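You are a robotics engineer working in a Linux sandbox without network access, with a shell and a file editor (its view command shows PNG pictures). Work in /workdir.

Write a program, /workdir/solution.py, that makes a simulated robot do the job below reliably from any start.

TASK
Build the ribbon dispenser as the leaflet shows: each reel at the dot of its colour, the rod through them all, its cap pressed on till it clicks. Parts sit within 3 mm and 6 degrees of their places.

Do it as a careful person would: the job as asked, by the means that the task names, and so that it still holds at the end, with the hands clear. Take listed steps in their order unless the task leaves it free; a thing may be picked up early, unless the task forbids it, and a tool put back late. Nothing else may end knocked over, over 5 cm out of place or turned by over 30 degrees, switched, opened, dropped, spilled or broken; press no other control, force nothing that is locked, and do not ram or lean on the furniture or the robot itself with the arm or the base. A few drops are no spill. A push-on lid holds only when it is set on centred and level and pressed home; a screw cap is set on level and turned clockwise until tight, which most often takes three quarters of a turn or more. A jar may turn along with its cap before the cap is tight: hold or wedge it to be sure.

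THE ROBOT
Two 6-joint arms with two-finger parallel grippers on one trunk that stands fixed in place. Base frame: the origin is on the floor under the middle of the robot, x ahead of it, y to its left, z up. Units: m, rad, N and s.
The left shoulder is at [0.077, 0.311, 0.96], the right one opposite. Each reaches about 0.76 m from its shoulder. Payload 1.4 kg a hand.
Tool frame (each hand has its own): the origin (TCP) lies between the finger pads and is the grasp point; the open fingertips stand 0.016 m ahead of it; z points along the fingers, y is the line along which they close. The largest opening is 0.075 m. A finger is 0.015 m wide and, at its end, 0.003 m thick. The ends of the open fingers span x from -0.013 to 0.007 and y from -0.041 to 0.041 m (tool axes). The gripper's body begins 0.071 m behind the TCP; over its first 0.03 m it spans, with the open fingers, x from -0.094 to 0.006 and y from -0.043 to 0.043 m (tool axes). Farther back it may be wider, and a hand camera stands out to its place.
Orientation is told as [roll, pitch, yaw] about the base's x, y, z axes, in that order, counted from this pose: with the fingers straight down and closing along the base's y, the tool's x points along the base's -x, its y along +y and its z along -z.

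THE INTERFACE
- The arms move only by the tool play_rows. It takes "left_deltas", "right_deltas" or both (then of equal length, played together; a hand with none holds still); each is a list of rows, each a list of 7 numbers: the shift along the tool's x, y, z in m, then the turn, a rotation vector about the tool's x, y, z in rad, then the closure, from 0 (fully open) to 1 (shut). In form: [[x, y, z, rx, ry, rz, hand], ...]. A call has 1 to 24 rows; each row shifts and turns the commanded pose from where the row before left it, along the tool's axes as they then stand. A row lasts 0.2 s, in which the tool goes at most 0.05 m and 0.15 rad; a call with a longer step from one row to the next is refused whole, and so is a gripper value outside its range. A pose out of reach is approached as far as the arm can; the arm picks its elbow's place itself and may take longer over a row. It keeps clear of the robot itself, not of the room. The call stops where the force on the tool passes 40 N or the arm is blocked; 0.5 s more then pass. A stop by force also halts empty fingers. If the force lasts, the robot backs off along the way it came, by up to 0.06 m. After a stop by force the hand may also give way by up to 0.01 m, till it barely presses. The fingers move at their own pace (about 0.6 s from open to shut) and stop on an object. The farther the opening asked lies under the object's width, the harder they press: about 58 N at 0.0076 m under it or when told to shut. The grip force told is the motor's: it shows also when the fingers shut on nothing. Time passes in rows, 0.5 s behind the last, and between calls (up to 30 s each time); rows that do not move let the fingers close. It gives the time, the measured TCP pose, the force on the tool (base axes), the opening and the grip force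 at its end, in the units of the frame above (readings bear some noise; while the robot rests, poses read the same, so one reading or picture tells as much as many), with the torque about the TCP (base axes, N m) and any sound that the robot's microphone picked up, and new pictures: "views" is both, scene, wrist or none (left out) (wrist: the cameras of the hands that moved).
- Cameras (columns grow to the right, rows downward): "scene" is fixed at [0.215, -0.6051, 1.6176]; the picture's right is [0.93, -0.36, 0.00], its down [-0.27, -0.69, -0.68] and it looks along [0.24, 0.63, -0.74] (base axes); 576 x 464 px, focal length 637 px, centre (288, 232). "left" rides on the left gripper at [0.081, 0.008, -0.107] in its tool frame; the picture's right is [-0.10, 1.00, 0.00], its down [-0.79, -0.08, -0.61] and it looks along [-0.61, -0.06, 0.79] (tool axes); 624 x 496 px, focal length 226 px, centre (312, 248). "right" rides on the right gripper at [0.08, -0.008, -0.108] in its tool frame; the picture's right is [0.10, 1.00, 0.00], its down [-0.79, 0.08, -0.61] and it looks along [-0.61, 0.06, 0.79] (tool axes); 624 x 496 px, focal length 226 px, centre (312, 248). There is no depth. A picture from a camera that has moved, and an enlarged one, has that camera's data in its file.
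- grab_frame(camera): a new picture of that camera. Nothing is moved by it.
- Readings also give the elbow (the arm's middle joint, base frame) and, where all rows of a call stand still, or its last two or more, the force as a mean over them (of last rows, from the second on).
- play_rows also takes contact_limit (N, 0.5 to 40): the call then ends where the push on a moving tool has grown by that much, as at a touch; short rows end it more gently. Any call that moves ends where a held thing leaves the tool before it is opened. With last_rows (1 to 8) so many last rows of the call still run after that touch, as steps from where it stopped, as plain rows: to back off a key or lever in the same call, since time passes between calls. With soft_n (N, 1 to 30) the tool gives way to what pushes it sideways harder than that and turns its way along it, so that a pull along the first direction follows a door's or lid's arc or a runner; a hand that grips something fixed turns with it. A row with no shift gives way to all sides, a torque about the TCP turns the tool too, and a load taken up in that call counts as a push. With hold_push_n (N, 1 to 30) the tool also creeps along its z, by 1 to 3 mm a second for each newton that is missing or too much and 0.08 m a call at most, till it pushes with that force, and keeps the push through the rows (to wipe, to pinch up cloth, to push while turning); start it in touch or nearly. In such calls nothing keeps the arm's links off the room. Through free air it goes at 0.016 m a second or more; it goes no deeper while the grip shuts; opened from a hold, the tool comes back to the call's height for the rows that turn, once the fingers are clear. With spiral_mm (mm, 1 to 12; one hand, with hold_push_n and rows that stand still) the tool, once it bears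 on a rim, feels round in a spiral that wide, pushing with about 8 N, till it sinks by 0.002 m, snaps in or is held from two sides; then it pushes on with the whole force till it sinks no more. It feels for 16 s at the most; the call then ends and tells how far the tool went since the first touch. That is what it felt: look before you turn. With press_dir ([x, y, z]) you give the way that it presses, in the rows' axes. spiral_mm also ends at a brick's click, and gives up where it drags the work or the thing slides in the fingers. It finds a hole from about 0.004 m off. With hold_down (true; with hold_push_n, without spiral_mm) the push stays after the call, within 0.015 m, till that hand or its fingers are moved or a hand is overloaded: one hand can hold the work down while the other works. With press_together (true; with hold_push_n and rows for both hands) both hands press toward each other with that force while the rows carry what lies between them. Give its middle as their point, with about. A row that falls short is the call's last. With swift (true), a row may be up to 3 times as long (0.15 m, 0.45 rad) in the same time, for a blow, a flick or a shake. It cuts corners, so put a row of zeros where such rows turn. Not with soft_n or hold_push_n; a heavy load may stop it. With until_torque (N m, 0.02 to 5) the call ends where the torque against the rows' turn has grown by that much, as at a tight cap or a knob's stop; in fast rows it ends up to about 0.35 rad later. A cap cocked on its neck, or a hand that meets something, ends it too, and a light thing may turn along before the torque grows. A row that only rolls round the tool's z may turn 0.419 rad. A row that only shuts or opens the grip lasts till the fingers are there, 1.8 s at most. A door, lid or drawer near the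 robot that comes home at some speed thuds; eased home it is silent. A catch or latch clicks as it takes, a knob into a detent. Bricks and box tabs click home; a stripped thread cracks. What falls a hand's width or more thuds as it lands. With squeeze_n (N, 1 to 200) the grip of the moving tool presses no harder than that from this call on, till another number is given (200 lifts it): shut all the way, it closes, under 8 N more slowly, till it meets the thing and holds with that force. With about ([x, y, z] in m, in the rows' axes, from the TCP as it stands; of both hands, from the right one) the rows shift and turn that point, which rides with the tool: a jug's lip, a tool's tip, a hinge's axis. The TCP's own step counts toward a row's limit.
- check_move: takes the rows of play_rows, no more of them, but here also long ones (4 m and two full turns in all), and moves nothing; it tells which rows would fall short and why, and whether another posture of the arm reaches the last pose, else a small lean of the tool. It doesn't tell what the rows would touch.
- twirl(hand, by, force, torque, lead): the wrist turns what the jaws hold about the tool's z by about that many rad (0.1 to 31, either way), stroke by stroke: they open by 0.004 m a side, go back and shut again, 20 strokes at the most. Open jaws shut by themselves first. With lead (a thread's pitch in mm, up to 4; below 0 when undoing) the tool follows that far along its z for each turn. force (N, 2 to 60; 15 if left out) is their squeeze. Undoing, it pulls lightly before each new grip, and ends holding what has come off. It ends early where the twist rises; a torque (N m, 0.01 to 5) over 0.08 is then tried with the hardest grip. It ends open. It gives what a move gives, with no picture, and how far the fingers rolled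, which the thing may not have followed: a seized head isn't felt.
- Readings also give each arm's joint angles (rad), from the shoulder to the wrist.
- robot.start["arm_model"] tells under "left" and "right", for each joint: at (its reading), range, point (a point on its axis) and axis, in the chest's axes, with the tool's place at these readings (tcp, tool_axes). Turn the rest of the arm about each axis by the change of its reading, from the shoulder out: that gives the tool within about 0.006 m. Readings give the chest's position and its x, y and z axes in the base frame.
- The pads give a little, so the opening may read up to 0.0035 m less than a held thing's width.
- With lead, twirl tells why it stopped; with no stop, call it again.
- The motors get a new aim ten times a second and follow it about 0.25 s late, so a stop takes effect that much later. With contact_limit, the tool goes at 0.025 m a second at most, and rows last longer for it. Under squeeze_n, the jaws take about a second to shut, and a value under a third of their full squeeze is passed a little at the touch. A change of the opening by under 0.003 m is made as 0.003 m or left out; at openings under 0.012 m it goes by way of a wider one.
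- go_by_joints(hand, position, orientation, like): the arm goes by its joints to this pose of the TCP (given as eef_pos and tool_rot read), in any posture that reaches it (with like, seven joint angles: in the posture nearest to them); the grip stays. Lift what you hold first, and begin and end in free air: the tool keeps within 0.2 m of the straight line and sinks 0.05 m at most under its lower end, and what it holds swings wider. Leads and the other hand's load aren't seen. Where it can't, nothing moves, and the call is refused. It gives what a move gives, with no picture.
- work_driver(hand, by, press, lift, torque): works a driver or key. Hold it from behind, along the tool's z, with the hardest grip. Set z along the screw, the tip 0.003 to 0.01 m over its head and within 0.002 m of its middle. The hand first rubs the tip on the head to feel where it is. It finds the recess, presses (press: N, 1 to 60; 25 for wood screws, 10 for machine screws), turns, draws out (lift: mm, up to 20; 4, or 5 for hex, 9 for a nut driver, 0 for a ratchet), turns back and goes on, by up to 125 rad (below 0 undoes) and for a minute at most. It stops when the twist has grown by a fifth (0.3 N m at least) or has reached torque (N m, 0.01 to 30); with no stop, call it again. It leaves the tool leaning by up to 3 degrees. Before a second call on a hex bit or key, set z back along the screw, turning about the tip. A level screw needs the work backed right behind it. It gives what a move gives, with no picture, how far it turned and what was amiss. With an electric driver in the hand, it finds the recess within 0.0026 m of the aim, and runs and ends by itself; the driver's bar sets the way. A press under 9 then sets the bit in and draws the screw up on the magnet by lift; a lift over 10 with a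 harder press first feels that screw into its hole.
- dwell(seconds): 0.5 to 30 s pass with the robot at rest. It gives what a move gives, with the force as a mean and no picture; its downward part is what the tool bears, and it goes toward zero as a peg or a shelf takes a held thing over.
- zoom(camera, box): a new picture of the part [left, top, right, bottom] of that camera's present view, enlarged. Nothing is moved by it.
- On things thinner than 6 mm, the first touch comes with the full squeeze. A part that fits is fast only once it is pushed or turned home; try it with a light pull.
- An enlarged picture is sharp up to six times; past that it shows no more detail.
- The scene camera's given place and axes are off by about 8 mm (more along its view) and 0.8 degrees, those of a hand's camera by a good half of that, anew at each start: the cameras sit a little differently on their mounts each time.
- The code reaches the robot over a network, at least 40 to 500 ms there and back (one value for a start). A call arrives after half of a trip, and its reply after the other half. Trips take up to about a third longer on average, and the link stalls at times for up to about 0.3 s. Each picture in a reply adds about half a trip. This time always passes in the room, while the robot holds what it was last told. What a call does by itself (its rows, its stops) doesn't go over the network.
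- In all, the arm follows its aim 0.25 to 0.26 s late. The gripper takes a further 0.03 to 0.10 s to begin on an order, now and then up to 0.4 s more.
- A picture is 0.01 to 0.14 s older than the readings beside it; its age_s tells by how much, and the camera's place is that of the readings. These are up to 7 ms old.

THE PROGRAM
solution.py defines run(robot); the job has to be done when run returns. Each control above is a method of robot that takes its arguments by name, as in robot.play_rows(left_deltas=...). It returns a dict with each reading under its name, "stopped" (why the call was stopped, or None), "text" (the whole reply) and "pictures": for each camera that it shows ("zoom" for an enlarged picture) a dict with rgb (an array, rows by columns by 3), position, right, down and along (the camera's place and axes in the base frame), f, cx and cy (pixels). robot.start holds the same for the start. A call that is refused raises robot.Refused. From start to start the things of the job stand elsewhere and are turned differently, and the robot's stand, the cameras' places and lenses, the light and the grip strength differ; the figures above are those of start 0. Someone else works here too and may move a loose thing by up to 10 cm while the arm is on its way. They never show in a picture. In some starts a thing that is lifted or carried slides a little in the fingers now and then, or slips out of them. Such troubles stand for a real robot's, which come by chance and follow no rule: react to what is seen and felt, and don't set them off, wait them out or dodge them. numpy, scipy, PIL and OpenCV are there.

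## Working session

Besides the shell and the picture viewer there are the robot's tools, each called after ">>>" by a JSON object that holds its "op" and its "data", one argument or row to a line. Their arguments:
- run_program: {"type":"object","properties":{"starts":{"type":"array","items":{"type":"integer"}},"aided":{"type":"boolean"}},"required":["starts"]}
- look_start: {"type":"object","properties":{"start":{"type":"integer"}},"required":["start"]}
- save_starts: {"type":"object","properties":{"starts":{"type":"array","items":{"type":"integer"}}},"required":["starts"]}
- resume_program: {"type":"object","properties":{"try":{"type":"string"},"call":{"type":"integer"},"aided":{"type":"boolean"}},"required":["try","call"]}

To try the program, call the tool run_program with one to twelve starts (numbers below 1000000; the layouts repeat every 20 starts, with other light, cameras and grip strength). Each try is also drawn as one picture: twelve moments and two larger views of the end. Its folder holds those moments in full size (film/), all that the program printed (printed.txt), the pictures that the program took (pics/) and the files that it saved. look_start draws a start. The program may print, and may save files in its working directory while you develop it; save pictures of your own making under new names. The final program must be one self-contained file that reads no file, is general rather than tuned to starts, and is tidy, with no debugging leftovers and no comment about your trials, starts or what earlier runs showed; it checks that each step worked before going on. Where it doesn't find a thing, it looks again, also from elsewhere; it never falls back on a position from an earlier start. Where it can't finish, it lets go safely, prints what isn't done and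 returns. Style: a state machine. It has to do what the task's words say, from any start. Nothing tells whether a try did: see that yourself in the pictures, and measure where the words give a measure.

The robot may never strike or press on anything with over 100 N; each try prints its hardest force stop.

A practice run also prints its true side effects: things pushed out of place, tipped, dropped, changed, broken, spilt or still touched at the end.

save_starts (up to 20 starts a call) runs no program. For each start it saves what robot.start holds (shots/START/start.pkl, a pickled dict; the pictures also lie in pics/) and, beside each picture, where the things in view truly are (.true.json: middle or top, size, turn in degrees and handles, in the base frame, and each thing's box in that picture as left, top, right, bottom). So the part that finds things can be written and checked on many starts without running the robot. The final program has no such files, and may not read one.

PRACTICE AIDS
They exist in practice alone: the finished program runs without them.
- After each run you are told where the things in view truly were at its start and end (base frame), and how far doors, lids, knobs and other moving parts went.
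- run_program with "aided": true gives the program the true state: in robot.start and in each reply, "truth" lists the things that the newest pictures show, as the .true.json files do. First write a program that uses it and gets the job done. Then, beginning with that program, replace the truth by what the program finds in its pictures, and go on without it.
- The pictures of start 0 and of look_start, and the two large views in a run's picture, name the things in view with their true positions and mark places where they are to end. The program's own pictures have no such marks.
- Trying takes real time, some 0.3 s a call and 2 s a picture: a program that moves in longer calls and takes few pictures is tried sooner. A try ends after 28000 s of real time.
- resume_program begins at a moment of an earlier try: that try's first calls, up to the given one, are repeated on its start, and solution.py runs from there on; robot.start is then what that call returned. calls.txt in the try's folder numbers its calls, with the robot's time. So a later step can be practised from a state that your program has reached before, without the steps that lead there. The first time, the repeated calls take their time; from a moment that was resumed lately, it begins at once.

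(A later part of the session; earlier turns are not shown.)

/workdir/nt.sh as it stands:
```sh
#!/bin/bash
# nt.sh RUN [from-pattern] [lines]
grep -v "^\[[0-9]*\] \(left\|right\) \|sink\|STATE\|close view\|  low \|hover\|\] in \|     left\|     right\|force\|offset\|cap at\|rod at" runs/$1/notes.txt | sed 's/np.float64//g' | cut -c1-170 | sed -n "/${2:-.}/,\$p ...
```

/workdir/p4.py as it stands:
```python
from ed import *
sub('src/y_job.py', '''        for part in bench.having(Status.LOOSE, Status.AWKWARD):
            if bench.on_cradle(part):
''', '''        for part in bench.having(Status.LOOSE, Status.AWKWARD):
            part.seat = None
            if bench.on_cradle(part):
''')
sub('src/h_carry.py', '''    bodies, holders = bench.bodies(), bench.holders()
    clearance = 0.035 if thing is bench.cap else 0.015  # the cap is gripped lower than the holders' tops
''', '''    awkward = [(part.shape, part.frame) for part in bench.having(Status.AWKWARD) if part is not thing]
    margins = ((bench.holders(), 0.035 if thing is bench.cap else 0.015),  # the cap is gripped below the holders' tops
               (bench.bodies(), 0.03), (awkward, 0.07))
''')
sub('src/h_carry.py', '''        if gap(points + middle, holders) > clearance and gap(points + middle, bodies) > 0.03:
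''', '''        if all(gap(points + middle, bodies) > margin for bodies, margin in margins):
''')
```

```bash
cd /workdir
./nt.sh 066_start100 . 110 | grep -v "candidates\|REPLY.*heard"; cat src/e_hand.py
```

```text
[757] ===== fit_divider 0
[761] inspect divider 1.0 74 [ 2.1  0.5 -1.2  1.4  0.1  0.1]
[764] taken [-1.2  0.1 -0.4  2.6  0.6 -3.3] [-1.2  0.  -1.4 -1.5  6.8  4.1] 0.0052
[771] measure 0.95 125 [ 1.4 -0.1  2.6 -4.7 -4.5  2.1]
[782] ===== fit_divider 48
[788] inspect divider 0.97 74 [ 3.4 -0.6 -1.5  1.3  0.5 13.7]
[792] taken [-1.2 -0.8  0.9  1.7 -1.  -0.4] [ 0.2 -0.8 -0.1 -0.8 -0.2  1.5] 0.005
[799] measure 0.9 127 [ -1.7   0.1   1.8  -3.1 -11.2   2.4]
[813] ===== fit_divider 96
[819] inspect divider 0.97 74 [ 2.1 -0.6 -1.3  0.2  1.5  3.1]
[823] taken [ 0.  -0.7  0.3  4.7 -1.9 -1.7] [ 0.   0.1 -0.  -0.8  0.1 -0.6] 0.005
[830] measure 0.98 126 [ 0.7  0.   2.  -3.9 -7.4  1.2]
[842] ===== rearrange 143
[842] rearrange divider 0.058 right [ 509.4 -155.3  743. ] to [ 440.9 -286.4  790. ] [ 0.43  0.39 -0.81] [ 0.   -0.81 -0.58]
[848] inspect divider 0.65 113 [ -1.5  -0.1   5.   66.9 116.  -27.4]
[850] felt 1.2 seen 5.0
[855] taken [ 1.9 -0.4  2.2  1.1  4.3 -0.7] [-1.9  5.5 -0.4 19.7  2.9 13.1] 0.0574
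[860] REPLY play_rows the right forearm leant on something, up to 11 N ['the right forearm leant on something, up to 11 N', 'truth']
[860] touch [ 2.5  1.4  4.7  1.  -6.2  1. ]
[861] REPLY play_rows the right forearm leant on something, up to 8 N ['the right forearm leant on something, up to 8 N', 'truth']
[861] let go [ 1.1  0.4  4.8  2.4 -3.1  3.2]
[863] ===== find_parts 178
[870] found divider [((0.67), 3)] [ 429.4 -285.2  773. ] 132 [0. 1. 0.]
[870] ===== rearrange 196
[870] rearrange divider 0.058 right [ 429.4 -285.2  773. ] to [ 500.9 -321.8  757. ] [ 0.55 -0.2  -0.81] [ 0.   -0.58 -0.81]
[874] inspect divider 0.27 115 [ -2.6  11.3 -12.1  75.5  38.2  68.6]
[874] SETBACK the divider is not where it was
[874] ===== recover 205
[877] ===== find_parts 211
[883] found divider [((0.64), 2)] [ 429.6 -284.4  773. ] 127 [0. 1. 0.]
[883] ===== rearrange 224
[883] rearrange divider 0.058 right [ 429.6 -284.4  773. ] to [ 500.9 -321.8  757. ] [ 0.54 -0.21 -0.81] [ 0.   -0.58 -0.81]
[887] inspect divider 0.32 115 [ -1.6   9.7 -12.1  90.5  18.5  92.1]
[887] SETBACK the divider is not where it was
[887] ===== recover 233
[889] ===== find_parts 236
[895] found divider [((0.86), 3)] [ 441.9 -285.2  743. ] 141 [-0.  1.  0.]
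[895] ===== rearrange 247
[895] rearrange divider 0.058 right [ 441.9 -285.2  743. ] to [ 440.9 -194.5  790. ] [-0.15 -0.56 -0.81] [ 0.    0.81 -0.58]
[899] inspect divider 0.96 111 [ -4.6  -0.8   5.  248.3 -56.1  10.7]
[903] felt 2.8 seen 5.0
[907] taken [ 1.   1.3 -0.8 -4.5  1.4 -0.9] [  7.6  -1.5  -0.2   0.5 -32.8   1.8] 0.0572
[911] SETBACK the divider has slipped out of the fingers
[911] ===== recover 276
[914] ===== find_parts 281
[921] found divider [((0.78), 3)] [ 520.9 -154.7  743. ] -87 [-0.  1. -0.]
[921] ===== rearrange 294
[921] rearrange divider 0.058 right [ 520.9 -154.7  743. ] to [ 440.9 -331.8  760. ] [-0. -0. -1.] [ 0.  0. -1.]
[927] inspect divider 0.94 111 [ -3.9   0.2   6.4  16.4 181.2  43.4]
[927] SETBACK the right hand cannot reach its goal
[927] ===== recover 305
[930] ===== rearrange 310
[930] rearrange divider 0.058 right [ 517.1 -154.5  749.4] to [ 440.9 -331.8  760. ] [-0.18  0.01 -0.98] [ 0.  0. -1.]
[932] SETBACK the right hand cannot reach its goal
[932] ===== give_up 313


# ---------------------------------------------------------------- the hands

FULL_OPENING = 0.075
CLEAR_HEIGHT = TABLE + 0.105  # above everything on the table
MOVING_JOINTS = [0, 1, 3, 4, 5, 6]
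ELBOW_UP = np.array([0.0, 0.5, 1.5, 0.9, 1.57, 0.0])
DOWN = np.diag([-1.0, 1.0, -1.0])
# How far each joint's command must lead before the joint follows, and the spread of its play.
FRICTION_LEAD = np.array([0.003, 0.015, 0.007, 0.006, 0.005, 0.005])
JOINT_STIFFNESS = np.array([80, 80, 80, 10, 10, 10])  # N m / rad
JOINT_PLAY = np.array([0.002, 0.003, 0.003, 0.004, 0.003, 0.003])
STRAIGHTEST, STEADY_ELBOW = 0.72, 1.0  # a nearly straight arm wobbles after each move
FLEX = 0.0015  # how far the arm gives under a light push without its readings showing it
SHELF_FRONT, SHELF_TOP, COLUMN_RADIUS = 0.16, 0.852, 0.05  # the robot's own body


class Setback(Exception):
    """A step did not work out as planned."""


def tool_axes(yaw=0.0, pitch=0.0, roll=0.0):
    """Fingers down, tipped away from the hand's camera by pitch, and turned by yaw."""
    return rotation(Z * yaw) @ rotation(-Y * pitch) @ rotation(X * roll) @ DOWN


class Chain:
    """The kinematics of an arm."""

    def __init__(self, model, chest):
        self.zero, self.limits = (np.array(model[key])[MOVING_JOINTS] for key in ("at", "range"))
        self.points = place(chest, model["point"])[MOVING_JOINTS]
        self.axes = unit(np.array(model["axis"]) @ chest[:3, :3].T)[MOVING_JOINTS]
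        self.tool = chest @ pose(model["tcp"], orthonormal(np.transpose(model["tool_axes"])))

    def forward(self, joints):
        """The tool's pose, and how each joint nudges it."""
        frame, points, axes = np.eye(4), [], []
        for point, axis, angle in zip(self.points, self.axes, joints - self.zero):
            points.append(place(frame, point))
            axes.append(frame[:3, :3] @ axis)
            turn = rotation(axis * angle)
            frame = frame @ pose(point - turn @ point, turn)
        frame = frame @ self.tool
        return frame, np.c_[np.cross(axes, frame[:3, 3] - points), axes].T

    def solve(self, target, joints):
        for _ in range(25):
            frame, rates = self.forward(joints)
            error = difference(target, frame)
            if np.abs(error).max() < 1e-6:
                return joints
            step = np.linalg.solve(rates.T @ rates + 1e-6 * np.eye(6), rates.T @ error)
            joints = joints + step * min(1.0, 0.5 / np.abs(step).max())
        return None


class Hand:
    """An arm with its gripper and camera. Poses are true ones, as far as calibration tells."""

    def __init__(self, robot, side):
        start = robot.start
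        self.robot, self.side = robot, side
        self.outward = 1 if side == "left" else -1
        self.chain = Chain(start["arm_model"][side],
                           pose(start["chest position"], np.transpose(start["chest axes"])))
        self.base = self.chain.points[0]
        self.errors = np.zeros(18)  # of the six joint readings, the arm's stand and the camera's mount
        self.doubt_calibration()
        self.friction = FRICTION_LEAD
        self.note(start)
        self.command = self.chain.forward(self.joints)[0]
        self.closure = 1 - min(1.0, self.opening / FULL_OPENING)
        picture = start["pictures"][side]
        self.white = white_point(picture["rgb"])
        self.told_mount = inverse(self.command) @ picture_frame(picture)

    def note(self, reply):
        self.reply = reply
        axes = Rotation.from_euler("xyz", reply[self.side + "_tool_rot"]).as_matrix() @ DOWN
        self.joints = np.array(reply[self.side + "_joint angles"])[MOVING_JOINTS]
        self.note_pose(pose(reply[self.side + "_eef_pos"], axes))
        self.opening = reply[self.side + "_grip_width"]

    def note_pose(self, reading):
        joints = self.chain.solve(reading, self.joints)
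        if joints is not None:
            self.joints = joints

    # -- calibration

    def doubt_calibration(self):
        """Starts learning anew, halfway between what was told and what was learnt."""
        self.lessons, self.errors = 0, self.errors / 2
        self.doubt = np.diag([0.05, 0.02, 0.025, 0.06, 0.04, 0.05, 0.025, 0.025, 0.006, 0.01, 0.012, 0.0,
                              0.005, 0.005, 0.005, 0.007, 0.007, 0.007]) ** 2

    @property
    def stand(self):
        """Takes poses from where the arm is told to stand to where it does."""
        return nudged(pose(self.base), self.errors[6:12]) @ pose(-self.base)

    def tool_at(self, joints):
        frame, rates = self.chain.forward(joints + self.errors[:6])
        return self.stand @ frame, rates

    @property
    def tool(self):
        return self.tool_at(self.joints)[0]

    @property
    def mount(self):
        return nudged(self.told_mount, self.errors[12:])

    def joints_for(self, target):
        """The joint readings that put the tool there, or None where it is out of reach."""
        way = target[:3, 3] - self.base
        bearing = np.arctan2(way[1], way[0])
        guess = ELBOW_UP + self.outward * np.array([-bearing, 0, 0, 0, 0, wrapped(heading(target) - bearing)])
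        joints = self.chain.solve(inverse(self.stand) @ target, guess)
        return None if joints is None else joints - self.errors[:6]

    def leeway(self, target):
        """How far (rad) the joints stay from their limits with the tool there, or from a clash with the body."""
        joints = self.joints_for(target)
        if joints is None:
            return -1.0
        low, high = self.chain.limits.T
        x, y, z = place(self.chain.forward(joints)[0], gripper_points(0.045)).T
        body = np.minimum(np.maximum(x - SHELF_FRONT, z - SHELF_TOP),
                          np.hypot(x - self.base[0], y - self.base[1]) - COLUMN_RADIUS)
        return min((joints - low - (0, 0, STRAIGHTEST, 0, 0, 0)).min(), (high - joints - (0, 0, 0, 0.1, 0, 0)).min(),
                   10 * body.min())

    def rates_at(self, point):
        """How each of the errors nudges a frame that rides with the camera at this point."""
        tool, arm = self.tool_at(self.joints)
        stand, mount = np.eye(6), np.kron(np.eye(2), tool[:3, :3])
        for rates, origin in ((arm, tool), (stand, pose(self.base)), (mount, tool @ self.mount)):
            rates[:3] += np.cross(rates[3:].T, point - origin[:3, 3]).T
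        return np.c_[arm, stand, mount]

    def learn(self, sighting, truth, own=False):
        """Corrects the calibration by a sighting of a thing whose pose is known, unless they disagree.

        Of the hand's own fingers, only the camera's mount can be learnt."""
        rates, error = self.rates_at(sighting.frame[:3, 3]), difference(truth, sighting.frame)
        rates[:, :12] *= not own
        noise = rates[:, :6] * JOINT_PLAY ** 2 @ rates[:, :6].T + 4 * np.linalg.inv(sighting.weight)
        weight = np.linalg.inv(rates @ self.doubt @ rates.T + noise)
        if sighting.score < SURE or error @ weight @ error > 40:
            return False
        gain = self.doubt @ rates.T @ weight
        self.errors = self.errors + gain @ error
        self.doubt = self.doubt - gain @ rates @ self.doubt
        self.lessons += 1
        return True

    def learn_mount(self):
        """Measures where the camera sits, from how it sees the fingers."""
        view = self.look(place(self.tool, lattice((-0.04, 0.01, 2), (-0.06, 0.06, 2), (-0.04, 0.02, 2))))
        view.blinds = ()
        sighting = locate(finger_outline(self.opening), self.tool, [0.006] * 3 + [0.03] * 3, [view], reach=0.012)
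        note("fingers", round(sighting.score, 2), mm(difference(sighting.frame, self.tool)))
        return sighting.score > 0.8 and self.learn(sighting, self.tool, own=True)

    # -- seeing

    def look(self, points=None):
        """A view of this hand's camera, enlarged round the points if any are given."""
        if points is None:
            picture = self.robot.grab_frame(camera=self.side)["pictures"][self.side]
            self.white = white_point(picture["rgb"])
        else:
            picture = self.robot.zoom(camera=self.side, box=self.box_round(points))["pictures"]["zoom"]
        self.note_pose(picture_frame(picture) @ inverse(self.told_mount))
        return View(picture, self.tool @ self.mount, self.white,
                    [(gripper_shape(self.opening), inverse(self.mount))])

    def box_round(self, points):
        whole = self.robot.start["pictures"][self.side]
        size = np.array(whole["rgb"].shape[1::-1])
        local = place(inverse(self.tool @ self.mount), points)
        pixels = np.clip(size / 2 + whole["f"] * local[:, :2] / np.maximum(local[:, 2:], 0.01), 0, size)
        half = size / 2 * np.clip(((np.ptp(pixels, axis=0) + 16) / size).max(), 0.2, 1.0)
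        middle = np.clip((pixels.min(0) + pixels.max(0)) / 2, half, size - half)
        return [float(value) for value in (*(middle - half), *(middle + half))]

    # -- moving

    def rows(self, commands):
        """The rows that lead the command through these poses."""
        result = []
        for command in commands:
            step, self.command = inverse(self.command) @ command, command
            result.append([*map(float, (*step[:3, 3], *rotation_vector(step[:3, :3]), self.closure))])
        return result

    def follow(self, reply):
        """Takes in the reply to a move, and tells whether the move was cut short."""
        self.note(reply)
        stopped = bool(reply["stopped"]) or "out of reach" in reply["text"]
        if stopped:
            self.command = self.chain.forward(self.joints)[0]
        return stopped

    def play(self, commands, **options):
        """Sends the tool through these commanded poses, one a row, and tells whether it was stopped."""
        for first in range(0, len(commands), 24):
            rows = self.rows(commands[first:first + 24])
            if self.follow(self.robot.play_rows(**{self.side + "_deltas": rows}, **options)):
                return True
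        return False

    def rest(self):
        self.note(self.robot.dwell(seconds=0.8))

    def steer(self, goal, pace=0.03, free=True, **options):
        """Takes the joints to these readings, with commands that lead by the joints' friction.

        After a move in free air, what it missed by corrects the leads and the believed command."""
        if np.abs(goal - self.joints).max() > 2.2 and self.steer((goal + self.joints) / 2, pace, free, **options):
            return True  # the halfway pose makes the wrist turn the right way round
        way = np.tanh((goal - self.joints) / 0.003)
        far = np.abs(goal - self.joints) > 0.015
        lead = self.friction * way
        start, end = (self.chain.forward(joints + lead)[0] for joints in (self.joints, goal))
        stopped = self.play([*line(self.command, start, 0.04), *line(start, end, pace)], **options)
        if stopped and free and not self.reply["stopped"]:  # the straight way leads out of reach
            path = np.linspace(self.joints, goal + lead, int(np.abs(goal - self.joints).sum() / 0.06) + 2)
            stopped = self.play([self.chain.forward(joints)[0] for joints in path[1:]], **options)
        if self.joints[2] < STEADY_ELBOW:
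            self.rest()
        if free and not stopped:
            miss = np.clip(self.joints - goal, -0.02, 0.02)
            self.friction = np.clip(self.friction - 0.2 * miss * way * far, 0.0, 0.03)
            self.command = self.chain.forward(goal + lead + np.where(far, 0.3, 0.6) * miss)[0]
        return stopped

    def move(self, target, pace=0.03, **options):
        goal = self.joints_for(target)
        if goal is None:
            raise Setback(f"the {self.side} hand cannot reach its goal")
        return self.steer(goal, pace, **options)

    def settle(self, target, tolerance=0.001, point=(0, 0, 0), tries=6):
        """Brings this point of the tool frame within the tolerance (one, or one per axis) of its place."""
        for _ in range(tries):
            error = difference(target @ pose(point), self.tool @ pose(point))
            if np.linalg.norm(error[:3] / tolerance) < 1 and np.linalg.norm(error[3:]) < 0.015:
                return True
            self.move(between(self.tool, target, 0.7), 0.01)
        return False

    def relax(self):
        """Takes the command back to where the arm is, so that it no longer pushes."""
        self.steer(self.joints, free=False)

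    def feel_table(self, over):
        """Lowers the fingers from this pose onto the table, and tells how much higher it is than believed."""
        fingers = gripper_points(self.opening)
        self.move(shifted(over, Z * (TABLE - 0.008 - place(over, fingers)[:, 2].min())), 0.004, free=False)
        return place(self.tool, fingers)[:, 2].min() - TABLE + FLEX

    def lifted(self, frame, height):
        """The frame raised to this height at least, and drawn in toward the arm's base if need be."""
        raised = shifted(frame, Z * max(0.0, height - frame[2, 3]))
        inward = unit((self.base - frame[:3, 3]) * (1, 1, 0))
        for way in np.arange(0, 0.2, 0.01):
            if self.leeway(shifted(raised, inward * way)) > 0:
                return shifted(raised, inward * way)
        return raised

    def travel(self, target, cargo=()):
        """Goes up, across and down to the target. The cargo is the points of a load, in the tool frame."""
        points = np.array([*gripper_points(FULL_OPENING), *cargo])
        height = CLEAR_HEIGHT - min((points @ frame[2, :3]).min() for frame in (self.tool, target))
        legs = [(self.lifted(self.tool, height), 0.02)] if self.tool[2, 3] < height - 0.012 else []
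        if target[2, 3] < height - 0.012:
            legs += [(self.lifted(target, height), 0.03), (target, 0.02)]
        else:
            legs += [(target, 0.03)]
        for goal, pace in legs:
            if self.move(goal, pace) and np.linalg.norm(difference(goal, self.tool)[:3]) > 0.03:
                raise Setback(f"the {self.side} hand was stopped on its way")

    def park(self):
        home = pose((self.base[0] + 0.24, self.base[1] + 0.06 * self.outward, TABLE + 0.2), tool_axes())
        if np.linalg.norm(difference(home, self.tool)) > 0.06:
            self.travel(home)

    def give_way(self, target):
        """Parks, unless there is room for the other hand at its target."""
        if self.outward * (self.tool[1, 3] - target[1, 3]) < 0.21:
            self.park()

    def vantage(self, point, distance, yaw=0.0, pitch=0.0, roll=0.0, slant=0.2):
        """A pose, tipped more if need be, from which the camera sees the point at this slant to the fingers."""
        ahead = self.mount[:3, 3] + distance * unit(np.array([-slant, 0.0, 1.0]))
        for tipped in np.arange(pitch, 1.0, 0.05):
            axes = tool_axes(yaw, tipped, roll)
            if self.leeway(pose(point - axes @ ahead, axes)) > 0.03:
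                return pose(point - axes @ ahead, axes)
        return None

    def set_opening(self, opening, **options):
        self.closure = float(np.clip(1 - opening / FULL_OPENING, 0, 1))
        self.play([self.command], **options)

    def open_wide(self):
        """Takes the fingers out of the camera's way."""
        if self.closure > 0.1:
            self.set_opening(FULL_OPENING)

    def grip(self, width, squeeze=200):
        """Shuts the fingers and tells whether they hold something of this width."""
        self.set_opening(0.0, squeeze_n=squeeze)
        return self.holds(width)

    def holds(self, width):
        return width - 0.0042 < self.opening < width + 0.002


def line(start, end, pace):
    """Poses from start (left out) to end, at most pace (m) apart."""
    step = difference(end, start)
    count = int(np.ceil(max(np.linalg.norm(step[:3]) / pace, np.linalg.norm(step[3:]) / (3 * pace), 1e-6)))
    return [nudged(start, step * k / count) for k in range(1, count + 1)]
```

```bash
cd /workdir && cat src/g_cradle.py src/j_rod.py src/k_cap.py src/z_run.py
```

```text
# ---------------------------------------------------------------- turning the cradle

END_WALL, END_WALL_THICKNESS = 0.1156, 0.0117
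WALL_OPENING = 0.026
CELL, TURNS = 0.01, 48


class CradleRoute:
    """A way to drag the cradle by its end walls until its dots face the robot, within reach of both arms.

    A node is the cradle's x and y in cells and its heading in parts of a full turn."""

    def __init__(self, bench):
        self.others = bench.loose_bodies() + bench.holders()
        self.outline = np.array(lattice((-CRADLE_HALF_WIDTH, CRADLE_HALF_WIDTH, 9),
                                        (-CRADLE_HALF_LENGTH, CRADLE_HALF_LENGTH, 25), (0.018, 0.018, 1)))
        stocked = [part.home[0, 3] for part in bench.parts]
        self.near = min(stocked) - 0.03
        self.far = max(max(stocked) + 0.1, place(bench.cradle.frame, self.outline)[:, 0].max())
        self.grips = []
        for hand, end, yaw, pitch in itertools.product(bench.hands, (-1, 1), (0, np.pi), (0.0, 0.3, 0.6)):
            fingertips = pose((0, end * END_WALL, 0.0175), tool_axes(yaw, pitch))
            self.grips.append((hand, fingertips @ pose((0, 0, -0.016))))
        frame = bench.cradle.frame
        self.start = (*map(round, frame[:2, 3] / CELL), round(heading(frame) / (2 * np.pi) * TURNS) % TURNS)
        self.goal = min(itertools.product(range(36, 66), range(-12, 13), (0,)),
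                        key=lambda node: np.hypot(node[0] - 36, 0.5 * node[1]) + 1000 * max(0, 0.03 - self.room(node)))
        error = difference(frame, self.frame(self.goal))
        note("cradle off", mm(error))
        self.arrived = np.linalg.norm(error[:2]) < 0.015 and abs(error[5]) < 0.08

    @staticmethod
    def frame(node):
        return upright(node[0] * CELL, node[1] * CELL, TABLE + CRADLE_FOOT, node[2] * 2 * np.pi / TURNS)

    @functools.cache
    def room(self, node):
        """How far the cradle stays from the other things and from the unknown parts of the table."""
        points = place(self.frame(node), self.outline)
        return min(gap(points, self.others), points[:, 0].min() - self.near, self.far + 0.018 - points[:, 0].max())

    def can_hold(self, node, index):
        hand, grip = self.grips[index]
        tool = self.frame(node) @ grip
        return (hand.leeway(shifted(tool, 0.02 * Z)) > 0.02
                and gap(place(tool, gripper_points(WALL_OPENING)), self.others) > 0.007)

    def first_stroke(self):
        """The hand, its grip and the cradle's poses for the first stroke of the cheapest route."""
        def estimate(node):
            turn = min(node[2], TURNS - node[2])
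            return 2 * (1.5 * turn + abs(node[0] - self.goal[0]) + abs(node[1] - self.goal[1]))

        free = -1
        queue, seen = [(0.0, 0.0, ((self.start, free),))], set()
        while queue and len(seen) < 40000:
            _, cost, path = heapq.heappop(queue)
            node, grip = path[-1]
            if path[-1] in seen:
                continue
            seen.add(path[-1])
            if grip != free and not self.can_hold(node, grip):
                continue
            if node == self.goal:
                stroke = list(itertools.takewhile(lambda state: state[1] != free, path[1:]))
                note("route", len(seen), [(a, b) for a, b in path if b == free], node, len(path))
                return (*self.grips[stroke[0][1]], [self.frame(node) for node, _ in stroke])
            if grip == free:
                moves = [(node, index, 1.0) for index in range(len(self.grips))]
            else:
                moves = [(node, free, 15.0)]
                for step, price in zip(np.r_[np.eye(3), -np.eye(3)].astype(int), (1, 1, 1.5) * 2):
                    after = (node[0] + step[0], node[1] + step[1], (node[2] + step[2]) % TURNS)
                    if self.room(after) > min(0.006, self.room(node)):
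                        moves.append((after, grip, price + 1000 * max(0, 0.018 - self.room(after))))
            for after, held, price in moves:
                heapq.heappush(queue, (cost + price + estimate(after), cost + price, (*path, (after, held))))
        raise Setback("there is no room to turn the cradle")


def drag_cradle(bench, hand, grip, frames):
    """Takes the cradle by an end wall and drags it through the frames."""
    cradle = bench.cradle
    hand.set_opening(WALL_OPENING)
    bench.other(hand).park()
    hand.travel(hand.lifted(cradle.frame @ grip, TABLE + 0.07))
    bench.confirm(hand, cradle)
    hand.move(shifted(cradle.frame @ grip, 0.017 * Z), 0.01)
    hand.settle(shifted(cradle.frame @ grip, 0.017 * Z), 0.002)
    hand.move(cradle.frame @ grip, 0.006)
    hand.settle(cradle.frame @ grip, 0.002, tries=2)
    held = inverse(hand.tool) @ cradle.frame
    if hand.grip(END_WALL_THICKNESS):
        for frame in frames[1:] + frames[-1:]:
            hand.move(shifted(frame @ inverse(held), 0.003 * Z), 0.008)
            note("drag", mm(difference(hand.tool @ held, frame)), hand.opening, hand.force)
            if not hand.holds(END_WALL_THICKNESS):
                break
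        cradle.frame = cradle.levelled(hand.tool @ held)
        hand.relax()
    hand.set_opening(WALL_OPENING)
    hand.move(shifted(hand.tool, 0.02 * Z), 0.008)
    bench.face(hand, cradle.frame[:3, 3], distance=0.24, pitch=0.0, slant=0.2)
    bench.confirm(hand, cradle, reach=0.025)


# ---------------------------------------------------------------- the rod

BOARD_FACE = BOARD_SLOT + BOARD_THICKNESS / 2
END_GAP = 0.002  # between each board and the head or the cap
ROD_SEAT = pose((0, BOARD_FACE + END_GAP + HEAD_LENGTH - ROD_HALF_LENGTH, AXIS_HEIGHT))
ROD_TIP = np.array([0, -ROD_HALF_LENGTH, 0])
STROKE = 2 * ROD_HALF_LENGTH - HEAD_LENGTH - END_GAP
ROD_IN_HAND = (0.005, 0.003, 0.005, 0.04, 0.001, 0.03)
ROD_PIVOTS = (0.0, 0.04, -0.04, 0.08, -0.08, 0.13, -0.13, 0.2, -0.2)
END_LEAN = 0.55
DIP = 0.01  # so that the rod rides on the dividers and does not lift them
# How the rod's tip is aimed from try to try: across the cradle and upward.
ROD_AIMS = ((0, 0), (0, 0), (0, 2), (2, 0), (-2, 0), (0, -2), (0, 4), (3, 3), (-3, 3))


def end_grip(hand, inner_end, depth):
    """The tool's pose to hold the head or the cap, leaning away from the dispenser.

    The fingers keep behind the part's inner end and reach this depth below its axis."""
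    axes = tool_axes(hand.outward * np.pi / 2, -END_LEAN)
    front, lowest = axes @ (0.0057, 0, 0.016), axes @ (-0.0048, 0, 0.016)
    return pose((0, inner_end + hand.outward * 0.002 - front[1], -depth - lowest[2]), axes)


def least_roll(hand, grip, frames):
    """The least turn about the part's axis with which the arm reaches all the frames."""
    for roll in map(rolled, np.arange(0, 0.9, 0.05)):
        if all(hand.leeway(frame @ roll @ grip) > 0.06 for frame in frames):
            return roll
    raise Setback(f"the {hand.side} hand cannot reach that far")


def pick_by_end(load, grip, opening):
    """Picks up the rod or the cap, rolled a little about its axis if that helps the arm to reach."""
    hand, thing = load.hand, load.thing
    for roll in map(rolled, (0.0, 0.05, 0.1)):
        if has_room(hand, thing.levelled(thing.frame) @ roll @ grip, 0.04, opening, load.bench.bodies(thing)):
            load.take(roll @ grip, opening)
            load.held = load.held @ roll
            return
    raise thing.awkward()


def draw_off(load):
    """Takes the rod or the cap out along its axis, if it is at the dispenser."""
    hand = load.hand
    x, y, z = place(inverse(load.bench.cradle.frame), load.corners).T
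    way = CRADLE_HALF_LENGTH + 0.025 - (hand.outward * y).min()
    if way > 0 and np.hypot(x, z - AXIS_HEIGHT).min() < 0.02:
        hand.move(shifted(hand.tool, hand.outward * way * load.frame[:3, 1]), 0.007, free=False)


def thread_rod(bench):
    """Takes the rod by its head and feeds it in from the red end."""
    hand, observer, rod, cradle = bench.left, bench.right, bench.rod, bench.cradle
    load = Load(bench, hand, rod, 2 * HEAD_RADIUS)
    grip = end_grip(hand, ROD_HALF_LENGTH - HEAD_LENGTH, 0.007)
    roll = least_roll(hand, grip, [cradle.frame @ ROD_SEAT @ pose(out * Y) for out in (0, STROKE + 0.03)])

    def drawn(out, across=0.0, up=0.0):
        """The rod drawn out this far, dipping toward its tip, and the tip aimed aside."""
        inside = max(0.0, STROKE - out)
        aim, pivot = np.array([across, 0, up]), ROD_TIP + inside * Y
        if inside < 0.03:
            swing = pose(pivot + aim, rotation(DIP * X))
        else:
            swing = pose(pivot, rotation(DIP * X + np.cross(aim, Y) / max(inside, 0.06)))
        return cradle.frame @ ROD_SEAT @ pose(out * Y) @ swing @ pose(-pivot) @ roll

    def left_over():
        return place(inverse(cradle.frame @ ROD_SEAT), load.frame[:3, 3])[1]

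    def say(tag): note(tag, mm(place(inverse(cradle.frame @ ROD_SEAT) @ load.frame, ROD_TIP) - ROD_TIP), mm(difference(load.frame, drawn(0))[3:]), hand.force, hand.opening)

    def follow_cradle():
        return bench.close_view(observer, place(cradle.frame, [(0, 0.05, 0.04)]), reach=0.022)[1]

    def line_up():
        """Holds the tip before the board and measures it from two sides, till it is where it was thought to be."""
        for _ in range(3):
            hand.settle(load.tool_for(drawn(STROKE + 0.025)), 0.002, place(load.held, ROD_TIP))
            tip, views = place(load.frame, ROD_TIP), []
            for vantage in ((-0.5, 0.31, 0.6, 0.5), (-1.1, 0.33, 0.1, 0.3)):
                bench.watch(observer, tip, *vantage)
                views.insert(0, load.side_view())
            if load.measure(views, ROD_IN_HAND, ROD_PIVOTS) and np.linalg.norm(place(load.frame, ROD_TIP) - tip) < 0.01:
                return
            load.check()
        raise Setback("the rod is not clearly seen in the hand")

    def feed(correction, *aim):
        """Pushes the rod in, step by step, and tells whether it got home. The observer follows the cradle."""
        out = left_over()
        while out > 0.002 and left_over() < out + 0.007:
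            out = max(left_over() - 0.017, -0.001)
            target = load.tool_for(drawn(out, *aim))
            hand.move(target, 0.007)
            hand.settle(target, (0.0015, 0.02, 0.0012), tries=3)
            load.check()
            cradle.frame = correction @ follow_cradle(); say(f"in {mm(out)}")
        return left_over() < 0.004

    observer.park()
    pick_by_end(load, grip, 2 * HEAD_RADIUS + 0.02)
    load.carry(drawn(STROKE + 0.025))
    for aim in np.array(ROD_AIMS) / 1000:
        if left_over() > STROKE:
            line_up()
            correction = cradle.frame @ inverse(follow_cradle())
            hand.move(load.tool_for(drawn(STROKE + 0.006, *aim)), 0.008)
            hand.settle(load.tool_for(drawn(STROKE + 0.006, *aim)), (0.001, 0.003, 0.001),
                        place(load.held, ROD_TIP)); say("poised")
        if feed(correction, *aim):
            load.release(0.016)
            return bench.examine(hand, rod)
        out = STROKE + 0.025 if left_over() > STROKE - 0.02 else left_over() + 0.018
        hand.move(load.tool_for(drawn(out)), 0.007, free=False); say("back")
    raise Setback("the rod does not go through")


# ---------------------------------------------------------------- the cap

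CAP_SEAT = pose((0, -BOARD_FACE - END_GAP - CAP_LENGTH / 2, AXIS_HEIGHT))
CAP_IN_HAND = (0.0005, 0.003, 0.002, 0.02, 0.001, 0.01)
# Where the cap is aimed from try to try: across the cradle and upward.
CAP_AIMS = ((0, 2.5), (0, 0.5), (0, 4.5), (-2, 2), (2, 2), (0, -2), (0, 2.5), (0, 0.5))
TIP_DEPTH = 0.0115  # of the rod in the cap, once that has clicked
HARDEST_PRESS = 34.0
FINGER_THICKNESS = 0.0048  # where it touches the rim of the head or the cap
CENTRED = 0.0008


class Push:
    """Lets a soft arm push along a line through its load without bending away from it."""

    def __init__(self, load, point, direction):
        self.hand, self.direction = load.hand, direction
        self.point = pose(place(load.held, point))
        self.target = self.hand.tool @ self.point
        self.bias = np.zeros(6)

    @property
    def advance(self):
        return self.direction @ difference(self.hand.tool @ self.point, self.target)[:3]

    def rows(self, force):
        """Rows after which each joint's command leads by just the torque that the force needs."""
        hand = self.hand
        tool, rates = hand.tool_at(hand.joints)
        rates[:3] += np.cross(rates[3:].T, tool[:3, :3] @ self.point[:3, 3]).T
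        error = difference(shifted(self.target, self.advance * self.direction), tool @ self.point)
        note("    ", hand.side, mm(self.advance), mm(error), hand.force, hand.opening)
        self.bias += np.linalg.solve(rates, error * np.repeat((0.1, 0.4), 3))
        lead = np.linalg.solve(rates, error) + self.bias + force * self.direction @ rates[:3] / JOINT_STIFFNESS
        start, end = hand.command, hand.chain.forward(hand.joints + lead)[0]
        return hand.rows([between(start, end, share) for share in (0.25, 0.5, 0.75, 1.0)])


def press_home(bench, rod, cap):
    """Presses the cap and the rod's head toward each other, ever harder, and tells whether it clicked."""
    along = bench.cradle.frame[:3, 1]
    pushes = Push(rod, -ROD_TIP, -along), Push(cap, np.zeros(3), along)
    sounds = []

    def press(force):
        note("force", force)
        reply = rod.hand.robot.play_rows(**{push.hand.side + "_deltas": push.rows(force) for push in pushes})
        sounds.append(str(reply.get("heard")))
        return any([push.hand.follow(reply) for push in pushes])

    def clicked():
        return any("snap" in sound or "click" in sound for sound in sounds)

    for force in np.arange(4.0, HARDEST_PRESS + 1, 3.0):
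        if press(force):
            return clicked()
        if clicked() or max(push.advance for push in pushes) > 0.012 + 0.0004 * force:
            break
    for eased in np.linspace(force, 0, int(force / 7) + 2)[1:]:
        press(eased)
    return clicked()


def hold_head(bench):
    """Grips the head of the threaded rod."""
    hand, rod = bench.left, bench.rod
    load = Load(bench, hand, rod, 2 * HEAD_RADIUS)
    rod.frame = bench.cradle.frame @ ROD_SEAT
    grip = end_grip(hand, ROD_HALF_LENGTH - HEAD_LENGTH, 0.006)
    grip = least_roll(hand, grip, [rod.frame, shifted(rod.frame, 0.04 * Z)]) @ grip
    rise = load.approach(grip, 2 * HEAD_RADIUS + 0.016)
    offset = bench.examine(hand, rod)
    rod.frame = bench.cradle.frame @ shifted(ROD_SEAT, offset[:3] * (1, 1, 0) - 0.001 * Z)
    load.grasp(grip, rise)
    if abs(offset[1]) > 0.003:
        hand.move(shifted(hand.tool, -offset[1] * rod.frame[:3, 1]), 0.005, free=False)
    return load


def find_opening(bench):
    """Looks at an end of the loose cap, and turns its frame round unless the bore is where it was believed."""
    cap = bench.cap
    axis = cap.frame[:3, 1]
    if stands(cap.frame):
        views = [(end, wrapped(heading(cap.frame) - end * np.pi / 2), 0.35, 0.4) for end in (1, -1)]
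        views.sort(key=lambda view: -view[0] * axis[1])
    else:
        views = [(np.sign(axis[2]), 0.0, 0.0, 0.2)]
    for hand, lean, (end, yaw, pitch, slant) in itertools.product(bench.hands[::-1], (0.0, 0.2, 0.4), views):
        vantage = hand.vantage(cap.frame[:3, 3], 0.24, yaw, pitch, -lean * np.sin(yaw), slant)
        if vantage is not None:
            hand.open_wide()
            bench.other(hand).give_way(vantage)
            hand.travel(vantage)
            view = bench.confirm(hand, cap)
            light = view.image.mean(2)
            rings = ([(x, end * CAP_LENGTH / 2, z) for x, z in round_outline(radius)] for radius in (0.0015, 0.0065))
            middle, rim = (np.median(view.read(light, view.project(place(cap.frame, ring)))) for ring in rings)
            note("bore", end, middle, rim)
            if (middle < 0.7 * rim) != (end > 0):
                cap.frame = cap.frame @ HALF_TURN
            return
    raise cap.awkward()


def fit_cap(bench):
    """Slides the cap onto the rod's tip and presses it home against the other hand."""
    hand, cap, cradle = bench.right, bench.cap, bench.cradle
    load = Load(bench, hand, cap, 2 * CAP_RADIUS)
    grip = end_grip(hand, CAP_LENGTH / 2, 0.004)
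    roll = least_roll(hand, grip, [cradle.frame @ CAP_SEAT @ pose(-out * Y) for out in (0, 0.04)])

    def poised(out, across=0.0, up=0.0):
        return load.tool_for(cradle.frame @ CAP_SEAT @ pose((across, -out, up)) @ roll)

    def tip_depth():
        load.check()
        load.measure([load.sight_cradle()], CAP_IN_HAND)
        note("cap at", mm(place(inverse(cradle.frame @ CAP_SEAT), load.frame[:3, 3])), hand.force)
        note("rod at", mm(place(inverse(rod_seat), rod.frame[:3, 3])))
        return (TIP_DEPTH + place(inverse(cradle.frame @ CAP_SEAT), load.frame[:3, 3])[1]
                - place(inverse(rod_seat), rod.frame[:3, 3])[1])

    find_opening(bench)
    pick_by_end(load, grip, 2 * CAP_RADIUS + 0.016)
    rod = hold_head(bench)
    rod_seat = cradle.frame @ ROD_SEAT  # as the left hand sees it
    load.carry(cradle.frame @ CAP_SEAT @ pose(-0.032 * Y) @ roll)
    for aim in np.array(CAP_AIMS) / 1000:
        tip_depth()
        hand.move(poised(0.017, *aim), 0.008)
        hand.settle(poised(0.017, *aim), (0.001, 0.002, 0.001), load.held[:3, 3])
        for out in (0.007, -0.001):
            hand.move(poised(out, *aim), 0.005, free=False)
        if tip_depth() > 0.0025 and press_home(bench, rod, load):
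            break
        hand.move(poised(0.02), 0.006, free=False)
    else:
        raise Setback("the cap does not click")
    rod.release(0.016)
    load.release(0.016)
    bench.examine(hand, cap)


def end_offset(bench, hand, part):
    """How far the hand's end of the capped rod lies toward the red end: it is where dark gives way to light."""
    view, seat = bench.seat_view(hand, part), bench.seat_of(part)
    points, _, normals, _ = visible_edges(part.shape, seat, view, [])
    along = hand.outward * points @ seat[:3, 1]
    last, shifts = along > along.max(initial=-1.0) - 0.0005, np.arange(-0.008, 0.008, 0.0001)
    pixels, step = view.project(points[last] + shifts[:, None, None] * seat[:3, 1]), normals[last] * view.scale
    light = view.image.mean(2)
    contrast = (view.read(light, pixels + step) - view.read(light, pixels - step)).sum(1)
    if contrast.max() <= 0.15 * last.sum():
        raise Setback(f"the end of the {part.name} is not to be seen")
    note("end", part.name, mm(shifts[contrast.argmax()]), contrast.max() / last.sum())
    return shifts[contrast.argmax()]


def rod_excess(bench):
    """How far the capped rod lies from the middle toward the red end. Each hand is left facing its end."""
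    offsets = []
    for hand, part in zip(bench.hands, (bench.rod, bench.cap)):
        bench.face_seat(hand, part)
        offsets.append(end_offset(bench, hand, part))
    note("ends", mm(offsets))
    return np.mean(offsets)


def nudge_rod(bench, excess):
    """Pushes the rod back by its excess: one hand opens its fingers against an end while the other watches."""
    ends = [(bench.left, bench.rod, ROD_HALF_LENGTH), (bench.right, bench.cap, CAP_LENGTH / 2)]
    (hand, part, length), (observer, far_part, _) = ends if excess > 0 else ends[::-1]
    narrow = 0.012

    def beside():
        point = place(part.seat, (0, excess + hand.outward * (length + FINGER_THICKNESS + narrow / 2 + 0.006), -0.003))
        for pitch in PITCHES:
            if has_room(hand, bench.cradle.frame @ fingertips_at(point, 0.0, pitch), 0.05, narrow, []):
                return bench.cradle.frame @ fingertips_at(point, 0.0, pitch)
        raise Setback(f"the {hand.side} hand cannot reach the rod's end")

    hand.set_opening(narrow)
    hand.travel(shifted(beside(), 0.04 * Z))
    bench.seat_view(hand, part)
    hand.move(beside(), 0.008)
    hand.settle(beside(), 0.002, tries=3)
    start = end_offset(bench, observer, far_part)
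    for opening in np.arange(narrow + 0.003, 0.055, 0.003):
        hand.set_opening(opening)
        if hand.outward * (excess + end_offset(bench, observer, far_part) - start) < CENTRED:
            break
    hand.set_opening(narrow)
    hand.move(shifted(hand.tool, 0.05 * Z), 0.02)


def run(robot):
    Job(robot).run()
```

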